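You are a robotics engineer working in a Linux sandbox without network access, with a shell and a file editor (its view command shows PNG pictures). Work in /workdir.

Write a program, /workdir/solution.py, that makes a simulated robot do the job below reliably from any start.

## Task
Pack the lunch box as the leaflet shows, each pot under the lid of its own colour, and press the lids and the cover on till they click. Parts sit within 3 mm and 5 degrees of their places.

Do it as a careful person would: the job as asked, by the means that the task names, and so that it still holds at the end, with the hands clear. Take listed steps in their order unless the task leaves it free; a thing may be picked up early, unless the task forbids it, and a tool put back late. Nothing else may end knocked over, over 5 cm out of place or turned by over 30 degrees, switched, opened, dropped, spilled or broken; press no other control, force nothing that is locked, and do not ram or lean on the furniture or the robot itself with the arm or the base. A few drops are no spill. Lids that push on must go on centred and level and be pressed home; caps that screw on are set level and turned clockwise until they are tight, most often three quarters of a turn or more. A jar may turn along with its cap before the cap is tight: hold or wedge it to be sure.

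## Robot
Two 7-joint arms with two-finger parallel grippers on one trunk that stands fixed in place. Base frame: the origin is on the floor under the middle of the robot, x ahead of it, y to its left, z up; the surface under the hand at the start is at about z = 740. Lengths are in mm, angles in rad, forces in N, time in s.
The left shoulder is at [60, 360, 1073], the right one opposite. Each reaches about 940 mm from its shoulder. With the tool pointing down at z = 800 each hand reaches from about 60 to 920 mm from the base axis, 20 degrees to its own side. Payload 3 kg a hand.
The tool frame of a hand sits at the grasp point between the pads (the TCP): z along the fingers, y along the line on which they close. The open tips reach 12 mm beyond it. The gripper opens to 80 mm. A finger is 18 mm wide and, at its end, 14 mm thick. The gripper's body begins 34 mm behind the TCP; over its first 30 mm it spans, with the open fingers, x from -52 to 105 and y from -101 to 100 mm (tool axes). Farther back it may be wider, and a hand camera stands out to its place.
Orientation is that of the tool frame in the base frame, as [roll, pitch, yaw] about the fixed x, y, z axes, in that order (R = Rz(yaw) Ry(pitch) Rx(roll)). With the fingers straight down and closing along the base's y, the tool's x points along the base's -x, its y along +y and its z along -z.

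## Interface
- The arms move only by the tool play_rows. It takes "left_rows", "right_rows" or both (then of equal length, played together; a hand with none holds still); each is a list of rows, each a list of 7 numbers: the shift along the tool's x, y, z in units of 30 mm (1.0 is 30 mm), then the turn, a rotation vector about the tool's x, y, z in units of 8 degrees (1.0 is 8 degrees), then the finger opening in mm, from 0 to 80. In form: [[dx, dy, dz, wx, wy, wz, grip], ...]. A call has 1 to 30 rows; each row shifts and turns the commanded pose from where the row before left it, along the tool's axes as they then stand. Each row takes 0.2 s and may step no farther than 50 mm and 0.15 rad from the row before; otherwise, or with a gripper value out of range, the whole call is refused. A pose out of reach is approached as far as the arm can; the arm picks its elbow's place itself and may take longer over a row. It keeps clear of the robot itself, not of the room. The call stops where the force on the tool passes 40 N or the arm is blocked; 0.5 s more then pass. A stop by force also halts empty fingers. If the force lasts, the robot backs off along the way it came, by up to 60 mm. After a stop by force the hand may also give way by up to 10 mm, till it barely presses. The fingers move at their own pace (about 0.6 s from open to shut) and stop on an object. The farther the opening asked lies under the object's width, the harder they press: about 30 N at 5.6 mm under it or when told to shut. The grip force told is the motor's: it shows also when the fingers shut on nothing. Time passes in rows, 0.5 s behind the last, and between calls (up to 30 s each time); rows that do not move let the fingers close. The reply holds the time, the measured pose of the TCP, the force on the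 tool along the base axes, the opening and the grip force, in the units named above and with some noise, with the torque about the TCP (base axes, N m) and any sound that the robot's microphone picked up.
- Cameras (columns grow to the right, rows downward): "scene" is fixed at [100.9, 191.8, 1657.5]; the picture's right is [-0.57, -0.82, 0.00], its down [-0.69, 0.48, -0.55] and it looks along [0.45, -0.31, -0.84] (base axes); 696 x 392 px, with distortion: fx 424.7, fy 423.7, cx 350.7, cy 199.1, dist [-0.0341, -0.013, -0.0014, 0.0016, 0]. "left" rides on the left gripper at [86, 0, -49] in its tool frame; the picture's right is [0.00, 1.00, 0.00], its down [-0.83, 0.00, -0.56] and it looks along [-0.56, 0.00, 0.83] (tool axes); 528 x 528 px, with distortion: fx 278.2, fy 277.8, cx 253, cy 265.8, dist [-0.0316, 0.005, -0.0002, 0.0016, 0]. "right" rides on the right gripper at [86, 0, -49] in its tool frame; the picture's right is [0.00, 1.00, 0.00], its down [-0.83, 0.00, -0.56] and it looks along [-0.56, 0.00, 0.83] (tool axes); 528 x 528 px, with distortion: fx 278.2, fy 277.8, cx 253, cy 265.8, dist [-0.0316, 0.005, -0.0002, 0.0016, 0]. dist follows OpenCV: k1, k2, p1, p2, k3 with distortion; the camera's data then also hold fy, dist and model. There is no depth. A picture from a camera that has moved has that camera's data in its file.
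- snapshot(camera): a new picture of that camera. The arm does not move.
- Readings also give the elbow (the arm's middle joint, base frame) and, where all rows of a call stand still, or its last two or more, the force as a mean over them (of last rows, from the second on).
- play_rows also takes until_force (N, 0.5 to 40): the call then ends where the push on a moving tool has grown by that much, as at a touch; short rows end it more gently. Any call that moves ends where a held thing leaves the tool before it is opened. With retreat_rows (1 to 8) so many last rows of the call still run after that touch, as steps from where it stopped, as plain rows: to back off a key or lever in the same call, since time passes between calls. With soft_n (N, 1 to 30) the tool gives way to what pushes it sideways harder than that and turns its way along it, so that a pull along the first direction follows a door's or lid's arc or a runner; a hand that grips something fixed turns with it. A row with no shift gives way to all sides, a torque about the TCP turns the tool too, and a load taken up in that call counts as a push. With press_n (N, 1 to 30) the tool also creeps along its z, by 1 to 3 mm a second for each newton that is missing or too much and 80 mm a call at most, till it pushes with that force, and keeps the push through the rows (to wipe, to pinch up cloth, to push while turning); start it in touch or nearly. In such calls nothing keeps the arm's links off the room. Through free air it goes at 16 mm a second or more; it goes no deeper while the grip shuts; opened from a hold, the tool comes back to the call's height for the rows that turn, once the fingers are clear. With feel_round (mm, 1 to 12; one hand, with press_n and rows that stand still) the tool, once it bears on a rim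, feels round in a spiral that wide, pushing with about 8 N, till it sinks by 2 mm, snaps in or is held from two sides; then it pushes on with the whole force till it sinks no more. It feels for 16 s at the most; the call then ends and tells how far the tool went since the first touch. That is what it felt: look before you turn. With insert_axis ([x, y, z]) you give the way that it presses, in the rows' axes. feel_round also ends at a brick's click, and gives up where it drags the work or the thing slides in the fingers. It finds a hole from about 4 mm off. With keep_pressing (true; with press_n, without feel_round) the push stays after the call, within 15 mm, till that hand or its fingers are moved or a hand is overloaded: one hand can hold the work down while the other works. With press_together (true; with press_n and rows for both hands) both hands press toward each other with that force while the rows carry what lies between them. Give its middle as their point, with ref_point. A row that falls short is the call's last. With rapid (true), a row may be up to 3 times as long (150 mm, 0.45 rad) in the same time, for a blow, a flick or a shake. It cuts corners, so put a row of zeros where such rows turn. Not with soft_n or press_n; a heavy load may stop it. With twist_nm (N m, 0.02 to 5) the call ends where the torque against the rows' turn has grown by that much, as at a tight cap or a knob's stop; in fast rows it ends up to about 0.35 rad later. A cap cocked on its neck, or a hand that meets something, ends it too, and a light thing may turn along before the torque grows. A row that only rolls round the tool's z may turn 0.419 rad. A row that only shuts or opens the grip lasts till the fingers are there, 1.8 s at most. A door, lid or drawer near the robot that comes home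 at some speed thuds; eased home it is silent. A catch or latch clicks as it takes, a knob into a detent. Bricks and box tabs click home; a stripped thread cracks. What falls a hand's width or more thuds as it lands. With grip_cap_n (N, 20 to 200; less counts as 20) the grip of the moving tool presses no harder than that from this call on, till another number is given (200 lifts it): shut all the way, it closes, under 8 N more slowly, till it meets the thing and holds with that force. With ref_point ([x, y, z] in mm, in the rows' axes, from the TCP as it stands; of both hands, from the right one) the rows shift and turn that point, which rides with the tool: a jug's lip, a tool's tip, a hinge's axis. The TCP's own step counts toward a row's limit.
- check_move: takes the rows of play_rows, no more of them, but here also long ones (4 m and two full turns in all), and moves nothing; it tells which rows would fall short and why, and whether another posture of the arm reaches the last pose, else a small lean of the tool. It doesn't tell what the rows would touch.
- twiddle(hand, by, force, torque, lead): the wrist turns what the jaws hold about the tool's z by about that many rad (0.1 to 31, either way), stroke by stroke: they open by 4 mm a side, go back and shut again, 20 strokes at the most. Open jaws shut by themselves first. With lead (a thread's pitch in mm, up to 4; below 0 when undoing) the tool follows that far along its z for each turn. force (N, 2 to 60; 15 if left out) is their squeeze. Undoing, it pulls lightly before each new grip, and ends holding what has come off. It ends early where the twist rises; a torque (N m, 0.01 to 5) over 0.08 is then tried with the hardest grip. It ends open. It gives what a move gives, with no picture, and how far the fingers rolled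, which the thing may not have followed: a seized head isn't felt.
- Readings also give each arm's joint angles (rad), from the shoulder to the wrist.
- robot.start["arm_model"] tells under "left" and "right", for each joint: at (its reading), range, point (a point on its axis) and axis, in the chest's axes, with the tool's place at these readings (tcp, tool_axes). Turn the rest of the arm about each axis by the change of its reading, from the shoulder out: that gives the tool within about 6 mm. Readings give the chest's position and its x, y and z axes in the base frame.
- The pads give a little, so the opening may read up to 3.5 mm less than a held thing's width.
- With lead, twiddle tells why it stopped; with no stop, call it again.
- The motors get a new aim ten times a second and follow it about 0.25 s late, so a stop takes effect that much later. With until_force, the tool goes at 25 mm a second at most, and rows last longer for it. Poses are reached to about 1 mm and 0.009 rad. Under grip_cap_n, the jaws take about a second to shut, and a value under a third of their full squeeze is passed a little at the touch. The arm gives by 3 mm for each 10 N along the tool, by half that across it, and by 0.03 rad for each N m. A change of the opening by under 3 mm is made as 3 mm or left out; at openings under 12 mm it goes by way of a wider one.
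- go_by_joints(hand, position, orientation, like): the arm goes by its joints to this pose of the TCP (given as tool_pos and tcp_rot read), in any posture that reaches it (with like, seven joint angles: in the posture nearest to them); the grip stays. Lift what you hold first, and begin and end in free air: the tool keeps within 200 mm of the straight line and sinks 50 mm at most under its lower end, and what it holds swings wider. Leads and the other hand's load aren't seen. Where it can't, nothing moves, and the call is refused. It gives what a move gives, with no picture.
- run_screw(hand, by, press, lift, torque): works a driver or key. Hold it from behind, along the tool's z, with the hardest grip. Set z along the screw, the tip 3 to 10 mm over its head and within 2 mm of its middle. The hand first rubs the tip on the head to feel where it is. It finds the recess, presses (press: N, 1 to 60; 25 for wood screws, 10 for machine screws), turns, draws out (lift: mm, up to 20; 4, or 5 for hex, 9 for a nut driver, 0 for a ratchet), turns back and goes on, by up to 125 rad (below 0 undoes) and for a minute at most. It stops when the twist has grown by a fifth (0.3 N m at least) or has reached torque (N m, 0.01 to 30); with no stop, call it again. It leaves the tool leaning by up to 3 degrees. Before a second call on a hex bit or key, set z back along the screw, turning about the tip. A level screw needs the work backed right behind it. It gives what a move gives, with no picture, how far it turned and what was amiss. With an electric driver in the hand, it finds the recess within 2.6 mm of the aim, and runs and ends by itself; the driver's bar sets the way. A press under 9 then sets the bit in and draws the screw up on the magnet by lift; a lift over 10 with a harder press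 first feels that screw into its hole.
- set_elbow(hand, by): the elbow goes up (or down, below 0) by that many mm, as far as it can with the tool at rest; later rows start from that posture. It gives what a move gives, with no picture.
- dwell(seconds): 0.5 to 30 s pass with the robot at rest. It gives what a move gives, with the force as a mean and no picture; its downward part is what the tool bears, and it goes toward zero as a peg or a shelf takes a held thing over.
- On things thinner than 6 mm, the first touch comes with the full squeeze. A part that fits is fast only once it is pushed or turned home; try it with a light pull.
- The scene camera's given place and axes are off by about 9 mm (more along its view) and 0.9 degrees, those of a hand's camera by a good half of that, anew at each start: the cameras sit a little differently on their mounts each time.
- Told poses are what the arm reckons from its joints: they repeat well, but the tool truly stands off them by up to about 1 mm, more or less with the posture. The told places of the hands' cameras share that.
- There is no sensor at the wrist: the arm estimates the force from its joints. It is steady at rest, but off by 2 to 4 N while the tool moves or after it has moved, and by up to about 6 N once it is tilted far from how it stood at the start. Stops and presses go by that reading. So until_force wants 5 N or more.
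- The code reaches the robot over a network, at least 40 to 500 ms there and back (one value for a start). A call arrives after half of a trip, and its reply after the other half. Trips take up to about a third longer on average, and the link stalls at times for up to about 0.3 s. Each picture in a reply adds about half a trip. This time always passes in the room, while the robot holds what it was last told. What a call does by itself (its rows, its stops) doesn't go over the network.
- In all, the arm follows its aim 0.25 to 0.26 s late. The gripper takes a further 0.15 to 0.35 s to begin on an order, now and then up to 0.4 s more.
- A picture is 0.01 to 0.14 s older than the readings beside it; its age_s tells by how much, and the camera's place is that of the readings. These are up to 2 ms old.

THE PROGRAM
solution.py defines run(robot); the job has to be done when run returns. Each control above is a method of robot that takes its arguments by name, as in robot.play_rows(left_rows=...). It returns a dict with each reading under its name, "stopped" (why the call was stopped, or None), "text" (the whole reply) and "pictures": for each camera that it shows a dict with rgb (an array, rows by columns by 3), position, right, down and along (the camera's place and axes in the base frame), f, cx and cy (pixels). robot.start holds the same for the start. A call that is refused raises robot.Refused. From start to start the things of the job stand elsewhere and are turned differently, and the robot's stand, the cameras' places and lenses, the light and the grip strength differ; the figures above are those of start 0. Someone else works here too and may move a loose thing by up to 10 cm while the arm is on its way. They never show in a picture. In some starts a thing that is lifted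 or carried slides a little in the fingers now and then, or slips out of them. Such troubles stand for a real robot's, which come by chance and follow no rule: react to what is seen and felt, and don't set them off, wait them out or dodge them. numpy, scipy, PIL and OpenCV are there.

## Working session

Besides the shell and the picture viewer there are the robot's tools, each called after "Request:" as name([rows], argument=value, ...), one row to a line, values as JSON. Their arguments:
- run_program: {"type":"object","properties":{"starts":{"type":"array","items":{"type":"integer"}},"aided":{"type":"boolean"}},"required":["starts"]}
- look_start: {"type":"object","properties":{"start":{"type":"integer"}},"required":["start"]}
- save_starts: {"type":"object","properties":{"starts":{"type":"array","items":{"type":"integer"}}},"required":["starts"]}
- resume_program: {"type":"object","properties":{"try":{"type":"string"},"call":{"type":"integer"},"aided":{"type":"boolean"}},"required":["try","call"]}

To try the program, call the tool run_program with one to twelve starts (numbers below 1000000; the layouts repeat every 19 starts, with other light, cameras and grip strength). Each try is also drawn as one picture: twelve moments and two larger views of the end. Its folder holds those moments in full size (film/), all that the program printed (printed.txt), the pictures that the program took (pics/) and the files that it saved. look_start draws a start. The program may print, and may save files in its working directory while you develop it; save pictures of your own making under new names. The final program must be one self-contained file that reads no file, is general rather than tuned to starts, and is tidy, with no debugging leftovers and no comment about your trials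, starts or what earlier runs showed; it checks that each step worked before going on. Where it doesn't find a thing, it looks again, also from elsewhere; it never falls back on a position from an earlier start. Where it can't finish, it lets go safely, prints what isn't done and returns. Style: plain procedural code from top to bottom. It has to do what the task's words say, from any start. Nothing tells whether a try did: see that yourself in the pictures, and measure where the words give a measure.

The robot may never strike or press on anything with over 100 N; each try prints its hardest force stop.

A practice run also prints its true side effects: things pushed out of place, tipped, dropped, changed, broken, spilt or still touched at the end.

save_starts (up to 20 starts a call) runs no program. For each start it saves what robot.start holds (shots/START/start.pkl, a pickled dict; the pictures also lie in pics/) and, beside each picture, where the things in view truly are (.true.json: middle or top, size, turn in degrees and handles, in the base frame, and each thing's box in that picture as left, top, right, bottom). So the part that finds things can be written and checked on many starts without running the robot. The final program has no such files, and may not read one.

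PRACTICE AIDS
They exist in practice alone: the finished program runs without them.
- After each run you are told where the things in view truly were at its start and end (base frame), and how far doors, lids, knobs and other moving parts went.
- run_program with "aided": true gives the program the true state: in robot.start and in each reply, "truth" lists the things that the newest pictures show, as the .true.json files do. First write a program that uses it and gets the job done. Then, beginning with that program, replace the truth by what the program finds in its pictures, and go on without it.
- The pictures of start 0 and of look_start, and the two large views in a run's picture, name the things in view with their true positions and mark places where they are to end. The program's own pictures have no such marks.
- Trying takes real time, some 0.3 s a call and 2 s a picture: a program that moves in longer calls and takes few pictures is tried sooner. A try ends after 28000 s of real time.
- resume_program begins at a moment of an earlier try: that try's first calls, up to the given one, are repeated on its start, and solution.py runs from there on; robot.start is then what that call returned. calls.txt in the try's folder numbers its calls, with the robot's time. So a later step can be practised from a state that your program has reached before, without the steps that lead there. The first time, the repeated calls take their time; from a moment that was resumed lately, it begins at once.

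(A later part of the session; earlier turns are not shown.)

```bash
cd /workdir && ls && wc -l src/*.py && cat mk.sh cfg.sh && cat src/1_head.py
```

```text
__pycache__
ba.py
cfg.sh
col.py
dev_survey.py
dev_tail.py
e1.py
exp.sh
exp_head.py
geo.py
ik.py
lib0.py
m1.py
m2.py
m3.py
m4.py
m8.npy
mk.sh
ml.py
mont.py
off.py
pics
rep.sh
runs
sh.py
sh2.py
shots
solution.py
src
src_v1
src_v2
src_v3
src_v4
start0
t1.py
t10.py
t11.py
t12.py
t13.py
t14.py
t15.py
t16.py
t17.py
t18.py
t19.py
t2.py
t20.py
t21.py
t22.py
t23.py
t24.py
t25.py
t26.py
t27.py
t28.py
t29.py
t3.py
t30.py
t31.py
t32.py
t33.py
t34.py
t35.py
t36.py
t37.py
t38.py
t39.py
t4.py
t40.py
t41.py
t42.py
t5.py
t6.py
t7.py
t8.py
t9.py
tr.py
view
  238 src/1_head.py
  141 src/2_motion.py
  437 src/3_vision.py
  139 src/4_room.py
   98 src/5_looking.py
  179 src/6_planning.py
  387 src/7_handling.py
 1619 total
#!/bin/sh
cd /workdir
for f in src/[0-9]_*.py; do cat $f; printf '\n\n'; done | python3 -c "
import sys,re
s=re.sub(r'\n{4,}','\n\n\n',sys.stdin.read()).rstrip()+'\n'; sys.stdout.write(s)" > solution.py
[ "$1" = final ] || cat ${1:-dev_tail.py} >> solution.py
python3 -m py_compile solution.py
#!/bin/sh
# ./cfg.sh "python lines"
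cd /workdir; (cat dev_tail.py; echo "$1") > /tmp/tail.py; ./mk.sh /tmp/tail.py
"""Pack the lunch box as its leaflet shows: dividers, pots, lids, ice pack, spoon, cover.

Lengths are in mm and angles in degrees.  A pose is a 4 x 4 matrix in the base frame.  A thing's own frame
sits in the middle of its underside, with x along its length.
"""
from contextlib import suppress
from functools import lru_cache
from itertools import product
from types import SimpleNamespace

import cv2
import numpy as np
from scipy.optimize import least_squares
from scipy.spatial import ConvexHull
from scipy.spatial.transform import Rotation

TABLE = 740.0
HANDS = ("right", "left")
OTHER = {"right": "left", "left": "right"}
SHOULDER = {"right": np.array([60.0, -360.0, 1073.0]), "left": np.array([60.0, 360.0, 1073.0])}
WRIST_TURN = {"right": (-108.0, 198.0), "left": (-198.0, 108.0)}   # hand's yaw against the arm's bearing
PARKED = {"right": (380.0, -600.0), "left": (380.0, 560.0)}
HIGH = 1020.0                                                       # above everything on the table
TIP, PALM = 12.0, -34.0                                             # along the tool, from the grasp point
CAMERA = np.array([86.0, 0.0, -48.7])                               # nominal place in the tool frame
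UP = np.array([0.0, 0.0, 1.0])
COLOURS = ("red", "yellow", "green", "blue")

W = SimpleNamespace()                                               # all that is known about robot and table


class Trouble(Exception):
    """A step that cannot be carried through."""


class Slipped(Exception):
    """The held thing has left the fingers."""


# ---------------------------------------------------------------- poses and solids

def frame(x=0.0, y=0.0, z=0.0, yaw=0.0, pitch=0.0, roll=0.0):
    T = np.eye(4)
    T[:3, :3] = Rotation.from_euler("xyz", [roll, pitch, yaw], degrees=True).as_matrix()
    T[:3, 3] = x, y, z
    return T


def hand_pose(x, y, z, yaw, lean=0.0):
    """Fingers down; the camera looks along the yaw, and a positive lean makes it look more steeply down."""
    return frame(x, y, z, yaw) @ frame(pitch=180.0 + lean)


def shifted(T, dx=0.0, dy=0.0, dz=0.0):
    return frame(dx, dy, dz) @ T


def at_height(T, z):
    return shifted(T, dz=z - T[2, 3])


def apply(T, points):
    return np.asarray(points, float) @ T[:3, :3].T + T[:3, 3]


def inverse(T):
    return np.linalg.inv(T)


def wrap(angle, period=360.0):
    return (angle + period / 2) % period - period / 2


def heading(T):
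    return np.degrees(np.arctan2(-T[0, 1], T[1, 1]))


def tilt(T):
    """How far a thing is from upright."""
    return np.degrees(np.arccos(np.clip(T[2, 2], -1, 1)))


def slant(T):
    """How far a tool is from pointing straight down."""
    return 180 - tilt(T)


def swung(T, axis, towards):
    """The pose, turned about its origin the shortest way till an axis points in a direction."""
    normal = np.cross(axis, towards)
    angle = np.arctan2(np.linalg.norm(normal), axis @ towards)
    turn = np.eye(4)
    turn[:3, :3] = Rotation.from_rotvec(normal / (np.linalg.norm(normal) + 1e-12) * angle).as_matrix()
    return frame(*T[:3, 3]) @ turn @ frame(*-T[:3, 3]) @ T


def plumb(T):
    return swung(T, T[:3, 2], -UP)


def gap(A, B):
    return np.linalg.norm(A[:2, 3] - B[:2, 3])


def solid(points):
    points = np.asarray(points, float)
    return SimpleNamespace(points=points, faces=np.unique(ConvexHull(points).equations.round(6), axis=0))


def block(xs, ys, zs):
    return solid([(x, y, z) for x in xs for y in ys for z in zs])


def rounded(length, width, radius, levels, x=0.0):
    """A block with round corners; levels are pairs of a height and of how far the side is set in there."""
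    points = []
    for z, inset in levels:
        for k, (sx, sy) in enumerate(((1, 1), (-1, 1), (-1, -1), (1, -1))):
            for a in np.radians(np.linspace(0, 90, 4) + 90 * k):
                r = max(radius - inset, 0.1)
                points.append((x + sx * (length / 2 - inset - r) + r * np.cos(a),
                               sy * (width / 2 - inset - r) + r * np.sin(a), z))
    return solid(points)


def turned(levels, x=0.0, stretch=1.0):
    """A round body; levels are pairs of a height and a radius."""
    angles = np.radians(np.arange(0, 360, 9))
    return solid([(x + stretch * r * np.cos(a), r * np.sin(a), z) for z, r in levels for a in angles])


# ---------------------------------------------------------------- the kit and the leaflet's plan

def part(colour, outline, size, seat=None, hold=None, fit=None, rest=0.0, period=180.0, body=None, marks=()):
    """outline: the solids of that colour; seat: the place in the box; rest: how high above the table it waits;
    period: the turn after which it looks the same (0 for round things); marks: what tells its way up."""
    body = body or outline
    return SimpleNamespace(colour=colour, outline=outline, body=body, size=size, seat=seat, hold=hold, fit=fit,
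                           rest=rest, period=period, marks=marks,
                           corners=np.concatenate([shape.points for shape in body]))


def hold(width, tips, slack, x=0.0):
    """The width between the pads, the height of their tips on the thing and how much they open to let it go."""
    return SimpleNamespace(width=width, tips=tips, slack=slack, x=x)


def way_in(entry, stop, short, play):
    """Heights in the box of a thing's underside: where it may first touch and where it is let go.
    short: how far above that it still counts as in; play: its room to the sides."""
    return SimpleNamespace(entry=entry, stop=stop, short=short, play=play)


def slot(z):
    """Lines across a divider's slot, each with the direction in which it faces."""
    return [(np.linspace((-9, 0, z + dz), (9, 0, z + dz), 24), (0, side, 0)) for dz in (-3, 0, 3) for side in (-1, 1)]


def hollow(z):
    """Lines across the edges of the ice pack's hollow."""
    return [(np.linspace((x, 0, z), (x, y, z), 24), (0, 0, 1)) for x in (-30, 0, 30) for y in (-20, 20)]


def spokes(inner, outer, z, facing, x=0.0, stretch=1.0):
    """Lines across the food in a pot, or across the inner edge of a lid or of the spoon's bowl."""
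    lines = [apply(frame(yaw=turn), np.linspace((inner, 0, z), (outer, 0, z), 24)) for turn in range(15, 360, 30)]
    return [(line * (stretch, 1, 1) + (x, 0, 0), (0, 0, facing)) for line in lines]


FLOOR, RIM, FLANGE, CROSS, PARTITION, POCKET = 4.0, 26.0, 17.5, -26.4, 38.9, 65.4
CELLS = {"red": (-59.4, 31.0), "yellow": (6.6, 31.0), "green": (-59.4, -31.0), "blue": (6.6, -31.0)}
HANDLE = rounded(70, 14, 2.5, [(41, 0), (55.2, 0), (57, 1.8)])
KIT = {
    "box": part("teal", [block((-97, 97), (-66.5, 66.5), (15.5, FLANGE)),
                         rounded(187, 126, 5, [(2, 2), (4, 0), (24.8, 0), (RIM, 1.2)])], (194, 133, RIM), period=360.0,
                body=[block((-93.5, 93.5), (60, 63), (0, RIM)), block((-93.5, 93.5), (-63, -60), (0, RIM)),
                      block((90.5, 93.5), (-63, 63), (0, RIM)), block((-93.5, -90.5), (-63, 63), (0, RIM)),
                      block((37.6, 40.2), (-63, 63), (0, RIM)), block((-92, 92), (-62, 62), (0, FLOOR - 1))]),
    "rack": part("wood", [block((-72, 72), (-34, 34), (0, 12))], (144, 68, 12)),
    "white divider": part("white", [block((-63.5, 63.5), (-2, 2), (0, 32))], (127, 4, 32), frame(CROSS, 0, FLOOR),
                          hold(4, 18, 10), way_in(RIM, FLOOR, 12, 0.8), rest=4.0, marks=slot(25)),
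    "orange divider": part("orange", [block((-59.5, 59.5), (-2, 2), (0, 32))], (119, 4, 32), frame(CROSS, 0, FLOOR, 90),
                           hold(4, 18, 10, x=15), way_in(36, FLOOR, 12, 0.8), rest=4.0, marks=slot(7)),
}
for _colour in COLOURS:
    KIT[_colour + " pot"] = part(_colour, [turned([(0, 23.3), (1.3, 24.5), (40, 24.5), (42, 23.0)])], (49, 49, 42),
                                 frame(*CELLS[_colour], FLOOR), hold(49, 33.5, 6), way_in(36, FLOOR, 12, 1.5),
                                 period=0.0, marks=spokes(-15, 15, 41, 1))
for _colour in COLOURS:
    KIT[_colour + " lid"] = part(_colour, [turned([(0, 27.8), (11, 27.8), (12, 26.9)])], (55.5, 55.5, 12),
                                 frame(*CELLS[_colour], FLOOR + 33), hold(55.5, 2, 5), way_in(46, 40, 2.5, 1.2),
                                 period=0.0, marks=spokes(17, 25.5, 0, -1))
KIT["ice pack"] = part("ice", [rounded(116.4, 47.4, 4, [(0, 4), (1.2, 1.2), (4, 0), (30, 0), (32.8, 1.2), (34, 4)])],
                       (116, 47, 34), frame(POCKET, 0, FLOOR, 90), hold(47, 27, 3), way_in(RIM, 11, 6, 1.2),
                       marks=hollow(34))
KIT["spoon"] = part("white", [rounded(66, 12, 2, [(0, 1.2), (1.2, 0), (10.8, 0), (12, 1.2)], x=-16.5),
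                              turned([(2.5, 8), (5, 11.5), (10, 14.5)], x=31.5, stretch=1.3)], (100, 29, 12),
                    frame(POCKET, 0, FLOOR + 29, 90), hold(12, 6.5, 6, x=-3), way_in(38, 32.5, 4, 1.2), period=360.0,
                    marks=spokes(9, 14.5, 10, 1, x=31.5, stretch=1.3))
KIT["cover"] = part("teal", [HANDLE], (194, 133, 57), frame(0, 0, FLANGE), hold(14, 44, 14), way_in(RIM, 21, 2.5, 1.0),
                    body=[HANDLE, block((-97, 97), (-66.5, 66.5), (0, 41))])
STEPS = [name for name, thing in KIT.items() if thing.hold]


def kind_of(name):
    return name.split()[-1]


def middle(name, T):
    """The middle of the coloured part of a thing."""
    points = np.concatenate([shape.points for shape in KIT[name].outline])
    return apply(T, (points.min(0) + points.max(0)) / 2)


def within(name, T, points):
    """Which of some points lie inside a thing at a pose."""
    points = apply(inverse(T), points)
    return np.any([(points @ shape.faces[:, :3].T + shape.faces[:, 3]).max(1) < 0.3 for shape in KIT[name].body], 0)


@lru_cache(None)
def filling(name):
    """Points that fill a thing."""
    ends = zip(KIT[name].corners.min(0) + 1, KIT[name].corners.max(0) - 1)
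    grid = np.array(list(product(*(np.linspace(low, high, int((high - low) / 6) + 2) for low, high in ends))))
    return grid[within(name, np.eye(4), grid)]


def lowest(name, T):
    return apply(T, KIT[name].corners)[:, 2].min()


def highest(name, T):
    return apply(T, KIT[name].corners)[:, 2].max()


def on_table(name, T):
    return shifted(T, dz=TABLE - lowest(name, T))
```

```bash
cd /workdir && cat src/2_motion.py src/3_vision.py
```

```text
# ---------------------------------------------------------------- moving the arms

def measured(hand):
    """The tool's pose as last read, in the frame that the hand camera's places are told in."""
    T = np.eye(4)
    T[:3, :3] = Rotation.from_euler("xyz", W.reply[hand + "_tcp_rot"]).as_matrix()
    T[:3, 3] = W.reply[hand + "_tool_pos"] - W.reading_offset[hand]
    return T


def opening(hand):
    return W.reply[hand + "_gripper_width"]


def stretch(hand, T):
    """How far the wrist is from the shoulder with the tool at this pose; the arm is straight at 719."""
    flange = T[:3, 3] - 207 * T[:3, 2] - SHOULDER[hand]
    outward = flange - T[:3, 2] * (flange @ T[:3, 2])
    return np.linalg.norm(flange - 88 * outward / np.linalg.norm(outward))


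def bearing(hand, T):
    x, y = T[:2, 3] - SHOULDER[hand][:2]
    return np.degrees(np.arctan2(y, x))


def wrist_turn(hand, T):
    middle = np.mean(WRIST_TURN[hand])
    return middle + wrap(heading(T) - bearing(hand, T) - middle)


def in_reach(hand, T, longest=707.0):
    low, high = WRIST_TURN[hand]
    return 230 < stretch(hand, T) < longest and low + slant(T) / 3 < wrist_turn(hand, T) < high - slant(T) / 3


def drawn_in(hand, T, longest=698.0):
    """The pose, moved towards the shoulder as far as it takes to be within reach."""
    inward = SHOULDER[hand][:2] - T[:2, 3]
    while stretch(hand, T) > longest:
        T = shifted(T, *(inward / np.linalg.norm(inward)))
    return T


def between(hand, A, B, step=30.0):
    """Poses from A to B along a straight line; the hand turns the way round that its wrist allows."""
    yaw = wrist_turn(hand, plumb(B)) + bearing(hand, B) - wrist_turn(hand, plumb(A)) - bearing(hand, A)
    lean = Rotation.from_matrix((frame(yaw=yaw) @ A)[:3, :3].T @ B[:3, :3]).as_rotvec()
    turn = abs(np.radians(yaw)) + np.linalg.norm(lean)
    count = max(1, int(np.ceil(max(np.linalg.norm(B[:3, 3] - A[:3, 3]) / step, turn / 0.14))))
    longest = max(700.0, stretch(hand, A), stretch(hand, B)) + 2
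    poses = []
    for t in np.arange(1, count + 1) / count:
        T = frame(yaw=t * yaw) @ A
        T[:3, :3] = T[:3, :3] @ Rotation.from_rotvec(t * lean).as_matrix()
        T[:3, 3] = (1 - t) * A[:3, 3] + t * B[:3, 3]
        poses.append(drawn_in(hand, T, longest))
    return poses


def note_release():
    """Note that the held thing is out of the hand, and where it was last."""
    W.things[W.held.name], W.held = measured(W.held.hand) @ W.held.pose, None


def play(hand, poses, **options):
    """Lead the hand through the poses; tells whether it got through without a stop."""
    for first in range(0, len(poses), 30):
        rows = []
        for T in poses[first:first + 30]:
            step = inverse(W.aim[hand]) @ T
            turn = np.degrees(Rotation.from_matrix(step[:3, :3]).as_rotvec())
            rows.append([float(v) for v in (*(step[:3, 3] / 30), *(turn / 8), W.grip[hand])])
            W.aim[hand] = T
        W.reply = W.robot.play_rows(**{hand + "_rows": rows}, **options)
        W.snapped |= "snap" in W.reply["text"] or "click" in W.reply["text"]
        stopped = W.reply["stopped"] or np.linalg.norm(measured(hand)[:3, 3] - W.aim[hand][:3, 3]) > 12
        if stopped:
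            W.aim[hand] = measured(hand)
        if W.held and (opening(W.held.hand) < W.held.width - 3.5 or "left the tool" in str(W.reply["stopped"])):
            note_release()
            raise Slipped
        if stopped:
            return False
    return True


def move(hand, *targets, step=30.0, **options):
    poses = [W.aim[hand]]
    for T in targets:
        poses += between(hand, poses[-1], T, step)
    return play(hand, poses[1:] + poses[-1:], **options)


def lower(hand, z, force=7.0, step=3.0, along=UP):
    """Sink to a height, or till something bears the hand; tells whether it got there."""
    drop = measured(hand)[2, 3] - z
    drops = np.linspace(0, drop, max(1, int(np.ceil(drop / step))) + 1)[1:]
    return play(hand, [shifted(W.aim[hand], *-along * dz) for dz in drops], until_force=force)


def rise(hand, by, step=8.0):
    return move(hand, shifted(W.aim[hand], dz=by), step=step)


def line_up(hand, goal, within, point=np.eye(4), above=10.0):
    """Come down to a pose so that a point of the tool is off by no more than `within`; False at a touch.

    The joints stop a little off their aims each time, so the tool bobs up and down till it stops well.
    """
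    aim, wanted = goal, goal @ point
    if not move(hand, shifted(aim, dz=above), step=8, until_force=8):
        return False
    for _ in range(10):
        if not play(hand, [shifted(aim, dz=dz) for dz in (4, 2, 0, 0)], until_force=8):
            return False
        reached = measured(hand) @ point
        shift, turn = wanted[:2, 3] - reached[:2, 3], wrap(heading(wanted) - heading(reached))
        if np.linalg.norm(shift) < within and abs(turn) < 0.8 * within:
            break
        aim = frame(*(wanted[:2, 3] + 0.6 * shift), 0, 0.6 * turn) @ frame(*-wanted[:2, 3]) @ aim
    return True


def set_grip(hand, width):
    W.grip[hand] = float(np.clip(width, 0, 80))
    play(hand, [W.aim[hand]] * 3)


def park(hand):
    home = hand_pose(*PARKED[hand], HIGH, 0)
    if gap(W.aim[hand], home) > 20:
        move(hand, drawn_in(hand, at_height(W.aim[hand], HIGH)), home)


def take_turn(hand):
    """One arm works at a time; the other one waits out of the way."""
    W.hand = hand
    park(OTHER[hand])


# ---------------------------------------------------------------- pictures

def snapshot(hand):
    view = make_view(hand, W.robot.snapshot(camera=hand)["pictures"][hand], opening(hand))
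    W.reading_offset[hand] += 0.5 * (measured(hand)[:3, 3] - view.tool[:3, 3])
    return view


def make_view(hand, picture, width):
    told = np.eye(4)
    u, _, v = np.linalg.svd(np.column_stack([picture["right"], picture["down"], picture["along"]]))
    told[:3, :3], told[:3, 3] = u @ v, picture["position"]
    lens = np.array([[picture["f"], 0, picture["cx"]], [0, picture.get("fy", picture["f"]), picture["cy"]], [0, 0, 1]])
    return SimpleNamespace(hand=hand, told=told, lens=lens, dist=np.array(picture.get("dist", [0.0] * 5), float),
                           rgb=picture["rgb"], tool=told @ inverse(NOMINAL_MOUNT), opening=width)


NOMINAL_MOUNT = frame(*CAMERA, 90, 0, -34.2)


def camera(view, mount=None):
    return view.told @ (W.mount[view.hand] if mount is None else mount)


def project(view, points, mount=None):
    """Pixels of points; those that are not ahead of the camera land far outside the picture."""
    q = apply(inverse(camera(view, mount)), points)
    depth = np.maximum(q[..., 2], 0.6 * np.hypot(q[..., 0], q[..., 1]) + 1e-6)
    x, y = q[..., 0] / depth, q[..., 1] / depth
    k1, k2, p1, p2, k3 = view.dist
    r = x * x + y * y
    g = 1 + r * (k1 + r * (k2 + r * k3))
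    return np.stack([view.lens[0, 0] * (x * g + 2 * p1 * x * y + p2 * (r + 2 * x * x)) + view.lens[0, 2],
                     view.lens[1, 1] * (y * g + p1 * (r + 2 * y * y) + 2 * p2 * x * y) + view.lens[1, 2]], -1)


def on_plane(view, pixels, z):
    flat = cv2.undistortPoints(np.array(pixels, float).reshape(-1, 1, 2), view.lens, view.dist)[:, 0]
    eye = camera(view)
    rays = np.column_stack([flat, np.ones(len(flat))]) @ eye[:3, :3].T
    return eye[:3, 3] + rays * ((z - eye[2, 3]) / np.minimum(rays[:, 2], -0.05))[:, None]


def square(size):
    return np.ones((size, size), np.uint8)


def band(x, low, high, soft):
    return np.clip(np.minimum(x - low, high - x) / soft + 0.5, 0, 1)


HUES = {"teal": (155, 31, 20, 0.1), "ice": (194, 18, 12, 0.12), "blue": (232, 26, 8, 0.22),   # hue, its spread and
        "green": (102, 32, 16, 0.4), "red": (0, 17, 8, 0.4), "yellow": (46, 13, 4, 0.63),     # blur, least saturation
        "orange": (20, 10, 4, 0.66)}


def likeness(view, rgb, colour):
    """How well pixels match a colour, from 0 to 1: one answer for each way in which that colour may show."""
    balanced = rgb.astype(np.float32) * W.balance[view.hand] / 255
    h, s, v = np.moveaxis(cv2.cvtColor(balanced, cv2.COLOR_RGB2HSV), -1, 0)
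    pale = band(s, -1, 0.32, 0.1)
    if colour in ("white", "table"):
        wood = band(h, 24, 46, 2) * band(s, 0.36, 0.66, 0.02)
        mat = band(h, 60, 94, 6) * band(s, 0.17, 0.36, 0.04)
        return [pale * (1 - mat) * band(v, 0.4, 9, 0.1) if colour == "white" else np.maximum(wood, mat) * (v > 0.15)]
    usual, spread, soft, faint = HUES[colour]
    hue = band(wrap(h - usual), -spread, spread, soft)
    if colour == "yellow":                                           # in glare it pales, but towards lemon
        s = s + 0.012 * (h - 44)
    pure = hue * band(s, faint, 9, 0.1)
    if colour in ("yellow", "orange"):
        return [match * band(v, 0.14, 9, 0.06) for match in (pure, hue * band(s, faint - 0.12, 9, 0.1))]
    return [pure, np.maximum(hue, pale)] if colour in ("ice", "blue") else [pure]   # the wood's glow turns blue grey


def white_balance(views):
    """Gains that give the table's wood its usual hue."""
    pixels = np.concatenate([view.rgb[:330:4, ::4].reshape(-1, 3) for view in views]).astype(np.float32)
    h, s, _ = cv2.cvtColor(pixels[None] / 255, cv2.COLOR_RGB2HSV)[0].T
    wood = pixels[(h > 20) & (h < 50) & (s > 0.28) & (s < 0.65)]
    return np.array([1.225, 1.0, 0.662], np.float32) / np.median(wood / wood[:, 1:2], axis=0)


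def sample(image, pixels):
    pixels = pixels.astype(np.float32)
    return cv2.remap(image, pixels[..., 0], pixels[..., 1], cv2.INTER_LINEAR)


def in_picture(view, pixels):
    rows, columns = view.rgb.shape[:2]
    return (pixels > 5).all(-1) & (pixels[..., 0] < columns - 6) & (pixels[..., 1] < rows - 50)


# ---------------------------------------------------------------- fitting the outlines of things

def fingers(width, margin=1.5):
    """The fingers as solids in the tool frame."""
    solids = []
    for side in (1, -1):
        sections = ((TIP + margin, 0, 14), (-6, 0, 14), (-36, 0, 28))
        for pair in (sections[:2], sections[1:]):
            solids.append(solid([(x * (10 + margin), side * (width / 2 + y), z) for z, inner, outer in pair
                                 for x in (-1, 1) for y in (inner - margin, outer + margin)]))
    return solids


def crosses(eye, points, T, shape, far):
    """Whether the sight line to each point meets a convex solid before the share `far` of its length."""
    back = inverse(T)
    eye = apply(back, eye)
    start = shape.faces[:, :3] @ eye + shape.faces[:, 3]
    slope = (apply(back, points) - eye) @ shape.faces[:, :3].T
    t = -start / np.where(abs(slope) < 1e-9, 1e-9, slope)
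    enter = np.where(slope < 0, t, 0).max(1)
    return enter < np.minimum(np.where(slope >= 0, t, np.inf).min(1), far)


def hidden(view, points, ignore=()):
    """Whether points lie behind the fingers or behind other things."""
    eye = camera(view)[:3, 3]
    screens = [(view.tool, shape) for shape in fingers(view.opening)]
    for name, T in W.things.items():
        if name not in ignore:
            screens += [(T, shape) for shape in KIT[name].body]
    if W.held and W.held.hand == view.hand and W.held.name not in ignore:
        screens += [(view.tool @ W.held.pose, shape) for shape in KIT[W.held.name].body]
    return np.any([crosses(eye, points, T, shape, 0.99) for T, shape in screens], axis=0)


def outline(view, name, T, spacing=3.0):
    """Points on the visible outline of a thing, in its own frame, and the way the outline runs there."""
    eye = camera(view)
    shapes = KIT[name].outline
    alike = [(W.things[other], shape) for other in W.packed for shape in KIT[other].outline
             if other != name and KIT[other].colour == KIT[name].colour]
    points, runs = [np.zeros((0, 3))], [np.zeros((0, 3))]
    for shape in shapes:
        q = apply(inverse(eye) @ T, shape.points)
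        if q[:, 2].min() < 10:
            continue
        flat = view.lens[0, 0] * q[:, :2] / q[:, 2:]
        a = cv2.convexHull(flat.astype(np.float32), returnPoints=False)[:, 0]
        b = np.roll(a, -1)
        ends = np.concatenate([[0], np.cumsum(np.linalg.norm(flat[b] - flat[a], axis=1))])
        along = np.arange(spacing / 2, min(ends[-1], 6000), spacing)
        k = np.searchsorted(ends, along) - 1
        t = (along - ends[k]) / (ends[k + 1] - ends[k])
        t = t * q[a[k], 2] / (t * q[a[k], 2] + (1 - t) * q[b[k], 2])
        run = shape.points[b[k]] - shape.points[a[k]]
        p = shape.points[a[k]] + run * t[:, None]
        keep = in_picture(view, project(view, apply(T, p)))
        if name in W.packed and name.endswith("pot"):                # its foot is lost in the dark of the box
            keep &= p[:, 2] > 30
        if KIT[name].rest and tilt(T) < 5:                           # and so is a divider's, there or in the rack
            keep &= apply(T, p)[:, 2] > TABLE + 16
        for pose, other in [(T, other) for other in shapes if other is not shape] + alike:
            keep &= ~crosses(eye[:3, 3], apply(T, p), pose, other, np.inf)
        points.append(p[keep])
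        runs.append((run / np.linalg.norm(run, axis=1)[:, None])[keep])
    points, runs = np.concatenate(points), np.concatenate(runs)
    keep = ~hidden(view, apply(T, points), ignore=(name, name.replace("lid", "pot")))
    return points[keep], runs[keep]


def find_edges(view, name, T, reach):
    """Search across the expected outline for the place where the thing's colour ends."""
    points, runs = outline(view, name, T)
    edges = SimpleNamespace(view=view, expected=len(points), points=points, pixels=np.zeros((0, 2)),
                            normals=np.zeros((0, 2)))
    if not len(points):
        return edges
    pixels = project(view, apply(T, points))
    tangents = project(view, apply(T, points + 0.01 * runs)) - pixels
    tangents /= np.linalg.norm(tangents, axis=1)[:, None] + 1e-12
    normals = np.column_stack([tangents[:, 1], -tangents[:, 0]])
    offsets = np.arange(-reach - 4, reach + 4.1, 0.5)
    image = view.rgb.astype(np.float32)
    profile = np.mean([sample(image, (pixels + k * tangents)[:, None] + normals[:, None] * offsets[:, None])
                       for k in (-1, 0, 1)], axis=0)
    drop = np.max([np.maximum(match[:, :-10], match[:, 3:-7]) - np.minimum(match[:, 10:], match[:, 7:-3])
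                   for match in likeness(view, profile, KIT[name].colour)], axis=0)
    drop = np.pad(drop, ((0, 0), (5, 5)))
    slope = np.pad(np.linalg.norm(profile[:, 2:] - profile[:, :-2], axis=2), ((0, 0), (1, 1)))
    peak = (slope >= np.roll(slope, 1, 1)) & (slope > np.roll(slope, -1, 1)) & (abs(offsets) <= reach)
    merit = peak * (drop > 0.4) * (slope > 5) * drop * np.sqrt(slope) * np.exp(-0.5 * (offsets / reach) ** 2)
    found = merit.max(1) > 0
    best = merit.argmax(1)[found]
    before, top, after = (slope[found][np.arange(len(best)), best + k] for k in (-1, 0, 1))
    offset = offsets[best] + 0.25 * (before - after) / np.minimum(before - 2 * top + after, -1e-6)
    edges.points, edges.normals = points[found], normals[found]
    edges.pixels = pixels[found] + normals[found] * offset[:, None]
    return edges


def misfit(edges, T, mount=None):
    return ((project(edges.view, apply(T, edges.points), mount) - edges.pixels) * edges.normals).sum(1)


def support(views, name, T, tolerance=1.5):
    """The share of the expected outline that the pictures show, and the number of points expected."""
    shown = expected = 0
    for view in views:
        limit = tolerance * max(1.0, 140 / np.linalg.norm(middle(name, T) - camera(view)[:3, 3]))
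        edges = find_edges(view, name, T, limit + 1)
        shown, expected = shown + (abs(misfit(edges, T)) < limit).sum(), expected + edges.expected
    return shown / max(expected, 1), expected


def belief(views, name, T):
    """How well the pictures bear out a pose; a few points count for less than many, and an occupied place for none."""
    points = apply(T, filling(name))
    if any(within(other, pose, points).mean() > 0.4 for other, pose in W.things.items()
           if other != name and other not in W.packed):
        return 0.0
    share, expected = support(views, name, T, 2.0)
    return share * expected / (expected + 60)


SLIDING, FLOATING = ("x", "y", "yaw"), ("x", "y", "z", "yaw", "pitch", "roll")


def fit(views, name, T, reaches=(12, 6, 3, 2), free=SLIDING, about=None):
    """Move a pose, in the ways that are free, till the thing's outline lies on the edges in the pictures."""
    free = [way for way in free if way != "yaw" or KIT[name].period or tilt(T) > 5]
    for reach in reaches:
        found = [find_edges(view, name, T, reach) for view in views]
        pivot = frame(*middle(name, T)) if about is None else about
        if sum(len(edges.points) for edges in found) < 12:
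            break

        def moved(x):
            return pivot @ frame(**dict(zip(free, x))) @ inverse(pivot) @ T

        def errors(x):
            pose = moved(x)
            return np.concatenate([misfit(edges, pose) + x[-1] for edges in found] + [0.1 * x[:-1], 4 * x[-1:]])

        T = moved(least_squares(errors, np.zeros(len(free) + 1), loss="cauchy", f_scale=reach / 4, xtol=1e-3,
                                ftol=1e-4).x)
    return T


# ---------------------------------------------------------------- finding things

def paint(image, spots, value):
    cv2.fillConvexPoly(image, cv2.convexHull(np.round(spots).astype(np.int32)), float(value))


def patches(view, name):
    """The borders of the patches of a thing's colour, with and without other things of that colour."""
    known, borders = np.zeros(view.rgb.shape[:2], np.uint8), {}
    for other, T in W.things.items():
        if other != name and KIT[other].colour == KIT[name].colour:
            paint(known, project(view, apply(T, KIT[other].corners)), 1)
    for match in likeness(view, view.rgb, KIT[name].colour):
        for mask in (match > 0.5, (match > 0.5) & (cv2.dilate(known, square(5)) == 0)):
            mask = cv2.morphologyEx(mask.astype(np.uint8), cv2.MORPH_CLOSE, square(5))
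            for border in cv2.findContours(mask, cv2.RETR_LIST, cv2.CHAIN_APPROX_SIMPLE)[0]:
                if cv2.arcLength(border, True) > 50:
                    borders[tuple(np.array(cv2.boundingRect(border)) // 3)] = border[:, 0].astype(float)
    return list(borders.values())


def footprint(view, border, level):
    """The middle, length, width and turn of a patch that lies at some height."""
    (x, y), (a, b), yaw = cv2.minAreaRect(on_plane(view, border, level)[:, :2].astype(np.float32))
    return (x, y, a, b, yaw) if a > b else (x, y, b, a, yaw + 90)


def extent(name):
    return np.ptp(np.concatenate([shape.points for shape in KIT[name].outline]), axis=0)


def guesses(view, name):
    """Rough upright poses from the patches that have about the thing's size."""
    (length, width, height), z = extent(name), TABLE + KIT[name].rest
    for border in patches(view, name):
        x, y, a, b, yaw = footprint(view, border, middle(name, frame(z=z))[2])
        if 0.7 * length < a < 1.15 * length + 1.5 * height and 0.6 * width < b < 1.15 * width + 1.5 * height:
            for flip in ((0, 180) if name == "spoon" else (0,)):
                yield frame(x, y, z, yaw + flip)


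def detect(views, name):
    """The pose of a thing upright on the table that the pictures bear out best, or None."""
    found, period = [], KIT[name].period or 1
    for view in views:
        for T in guesses(view, name):
            if not any(gap(T, old) < 5 and abs(wrap(heading(T) - heading(old), period)) < 5 for old in found):
                T = fit([view], name, T, (12, 6, 3))
                if support([view], name, T)[0] > 0.45:
                    found.append(fit(views, name, T, (5, 3)))
    best = max(found, key=lambda T: belief(views, name, T), default=None)
    return best if found and belief(views, name, best) > 0.36 else None


# ---------------------------------------------------------------- finding things that have fallen

COMPASS = np.array([(np.cos(a), np.sin(a)) for a in np.radians(range(0, 360, 30))]).T


def sightings(views, name):
    """Sets of patches, one to a picture, whose sight lines meet, each with the point where they do."""
    size, found = np.linalg.norm(extent(name)), {}
    borders = [[border for border in patches(view, name)
                if 0.4 * size < footprint(view, border, TABLE + 25)[2] < 1.5 * size] for view in views]
    showing = [(view, seen, np.array([(border.min(0) + border.max(0)) / 2 for border in seen]))
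               for view, seen in zip(views, borders) if seen]
    for view, _, centres in showing:
        for centre in centres:
            line = np.concatenate([on_plane(view, centre, TABLE + z) for z in range(0, 100, 4)])
            misses = [np.linalg.norm(project(other, line)[:, None] - others, axis=2) for other, _, others in showing]
            k = np.argmin(sum(np.minimum(miss.min(1), 25) for miss in misses))
            picks = tuple((i, miss[k].argmin()) for i, miss in enumerate(misses) if miss[k].min() < 25)
            if len(picks) > 1:
                found[picks] = line[k], [(showing[i][0], showing[i][1][j]) for i, j in picks]
    return sorted(found.values(), key=lambda sighting: -len(sighting[1]))[:10]


def fallen_guesses(views, name):
    """Rough poses, any way up, in which the thing would fill its patches."""
    points, centred = np.concatenate([shape.points for shape in KIT[name].outline]), frame(*-middle(name, np.eye(4)))
    for point, patch_set in sightings(views, name):
        def errors(x, turn):
            placed = apply(frame(*(point + x[:3]), *x[3:]) @ turn, points)
            return np.concatenate([(project(view, placed) @ COMPASS).max(0) - (border @ COMPASS).max(0)
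                                   for view, border in patch_set] + [0.02 * x])

        found = []
        for roll in {"cover": (0,), "spoon": (0, 90, 180, -90)}.get(name, (0, 45, 90, -45)):
            turn = min((frame(yaw=yaw, roll=roll) @ centred for yaw in range(0, 360, 15)),
                       key=lambda turn: abs(errors(np.zeros(6), turn)).sum())
            x = least_squares(errors, np.zeros(6), args=(turn,), loss="soft_l1", max_nfev=25).x
            found.append((abs(errors(x, turn)).mean(), frame(*(point + x[:3]), *x[3:]) @ turn))
        least, kept = min(error for error, _ in found), []
        for error, T in found:
            if error < 2 * least + 1 and all(np.linalg.norm((T - old)[:3, 2]) > 0.2 for old in kept):
                kept.append(T)
        yield from kept


def settled(views, name, T):
    """The pose made square where it nearly is, and laid on the table where it nearly lies on it."""
    axis = max((sign * T[:3, k] for k in range(3) for sign in (1, -1)), key=lambda axis: axis[2])
    if axis[2] > np.cos(np.radians(4)):
        level = swung(T, axis, UP)
        T = shifted(level, *(middle(name, T) - middle(name, level)))
    return fit(views, name, on_table(name, T), (4, 2)) if lowest(name, T) < TABLE + 2.5 else T


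def locate(views, name, hints=()):
    """The pose of a thing that may lie anyhow, or None; standing as usual has the benefit of the doubt."""
    fitted = [fit(views, name, T, (10, 5, 3, 2), FLOATING) for T in (*hints, *fallen_guesses(views, name))]
    rated = [(belief(views, name, T), T) for T in fitted if TABLE - 8 < lowest(name, T) < TABLE + 80]
    rating, best = max(rated, key=lambda entry: entry[0], default=(0.0, None))
    upright = detect(views, name)
    if upright is not None and belief(views, name, upright) > rating - 0.08:
        return upright
    return settled(views, name, best) if rating > 0.36 else None


def mark_contrasts(views, name, T):
    """How much the colour brightens along each of a thing's marks that a picture would show."""
    contrasts = []
    for view in views:
        image = cv2.GaussianBlur(view.rgb.astype(np.float32), (3, 3), 0)
        for line, facing in KIT[name].marks:
            points = apply(T, line)
            sight, pixels = camera(view)[:3, 3] - points[0], project(view, points)
            if (T[:3, :3] @ facing @ sight > 0.22 * np.linalg.norm(sight) and in_picture(view, pixels).all()
                    and not hidden(view, points, ignore=(name,)).any()):
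                shades = sample(image, pixels[None])[0]
                gain = (shades - np.minimum.accumulate(shades)).max(0)
                contrasts.append(np.linalg.norm(gain) / (np.linalg.norm(shades.max(0)) + 15))
    return np.array(contrasts)


def right_way_up(views, name, T):
    """Of the two poses with the same outline, the one whose marks the pictures show."""
    poses = sorted((T, T @ frame(z=2 * middle(name, np.eye(4))[2], roll=180)), key=tilt)
    return max(poses, key=lambda pose: (np.minimum(mark_contrasts(views, name, pose), 0.25) - 0.11).sum())


# ---------------------------------------------------------------- calibrating the hand cameras

def find_box(views):
    """The box as the best single picture shows it; a free height takes up the camera's error."""
    poses = [(view, fit([view], "box", T, (14, 8, 4, 2), FLOATING)) for view in views for T in guesses(view, "box")]
    rating, T = max(((belief([view], "box", T), T) for view, T in poses), key=lambda entry: entry[0], default=(0, None))
    return frame(*T[:2, 3], TABLE, heading(T)) if rating > 0.45 else None


def box_way_round(views, T):
    """Of the two ways the box may lie, the one that has its partition where the pictures show it."""
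    def contrast(pose):
        total = 0.0
        for view in views:
            lines = np.array([[(PARTITION + dx, y, RIM) for y in range(-50, 51, 5)] for dx in (-3.5, 0, 3.5)])
            pixels = project(view, apply(pose, lines))
            if in_picture(view, pixels).all():
                before, top, after = np.median(sample(view.rgb, pixels)[..., 1], axis=1)
                total += abs(top - before) + abs(top - after)
        return total
    return max((T, T @ frame(yaw=180)), key=contrast)


def fit_mount(hand, found, T, scale, turning):
    """Fit the camera's seat on the hand, its shift alone or its turn too, together with the box's pose."""
    def changed(x):
        return W.mount[hand] @ frame(*x[:3], *(turning * x[3:6])), T @ frame(x[6], x[7], turning * x[8], x[9])

    def errors(x):
        mount, pose = changed(x)
        return np.concatenate([misfit(edges, pose, mount) + x[10] for edges in found]
                              + [0.1 * x[:3], x[3:6], 4 * x[8:9], 4 * x[10:]])

    x = least_squares(errors, np.zeros(11), loss="soft_l1", f_scale=scale, xtol=1e-4, ftol=1e-5).x
    W.mount[hand], pose = changed(x)
    return pose


def calibrate(hand, far, close, box):
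    """Calibrate a hand camera on the box; tells whether the close views agree.

    The last word on the camera's place goes to the views with the fingers straight down, as they are at work.
    """
    W.mount[hand] = np.eye(4)
    loose = [find_edges(view, "box", fit([view], "box", box, (26, 14, 6), FLOATING), 4) for view in close]
    box = fit_mount(hand, loose, box, 2.0, turning=True)
    for reach in (8, 4, 2, 2):
        box = fit_mount(hand, [find_edges(view, "box", box, reach) for view in far + close], box, reach / 6, True)
    box = at_height(box, TABLE)
    for reach in (3, 2):
        found = [find_edges(view, "box", box, reach) for view in close if slant(view.tool) < 5]
        box = fit_mount(hand, found, box, reach / 6, turning=False)
    W.things["box"] = box
    return all(support([view], "box", box, 2.5)[0] > 0.6 for view in close)
```

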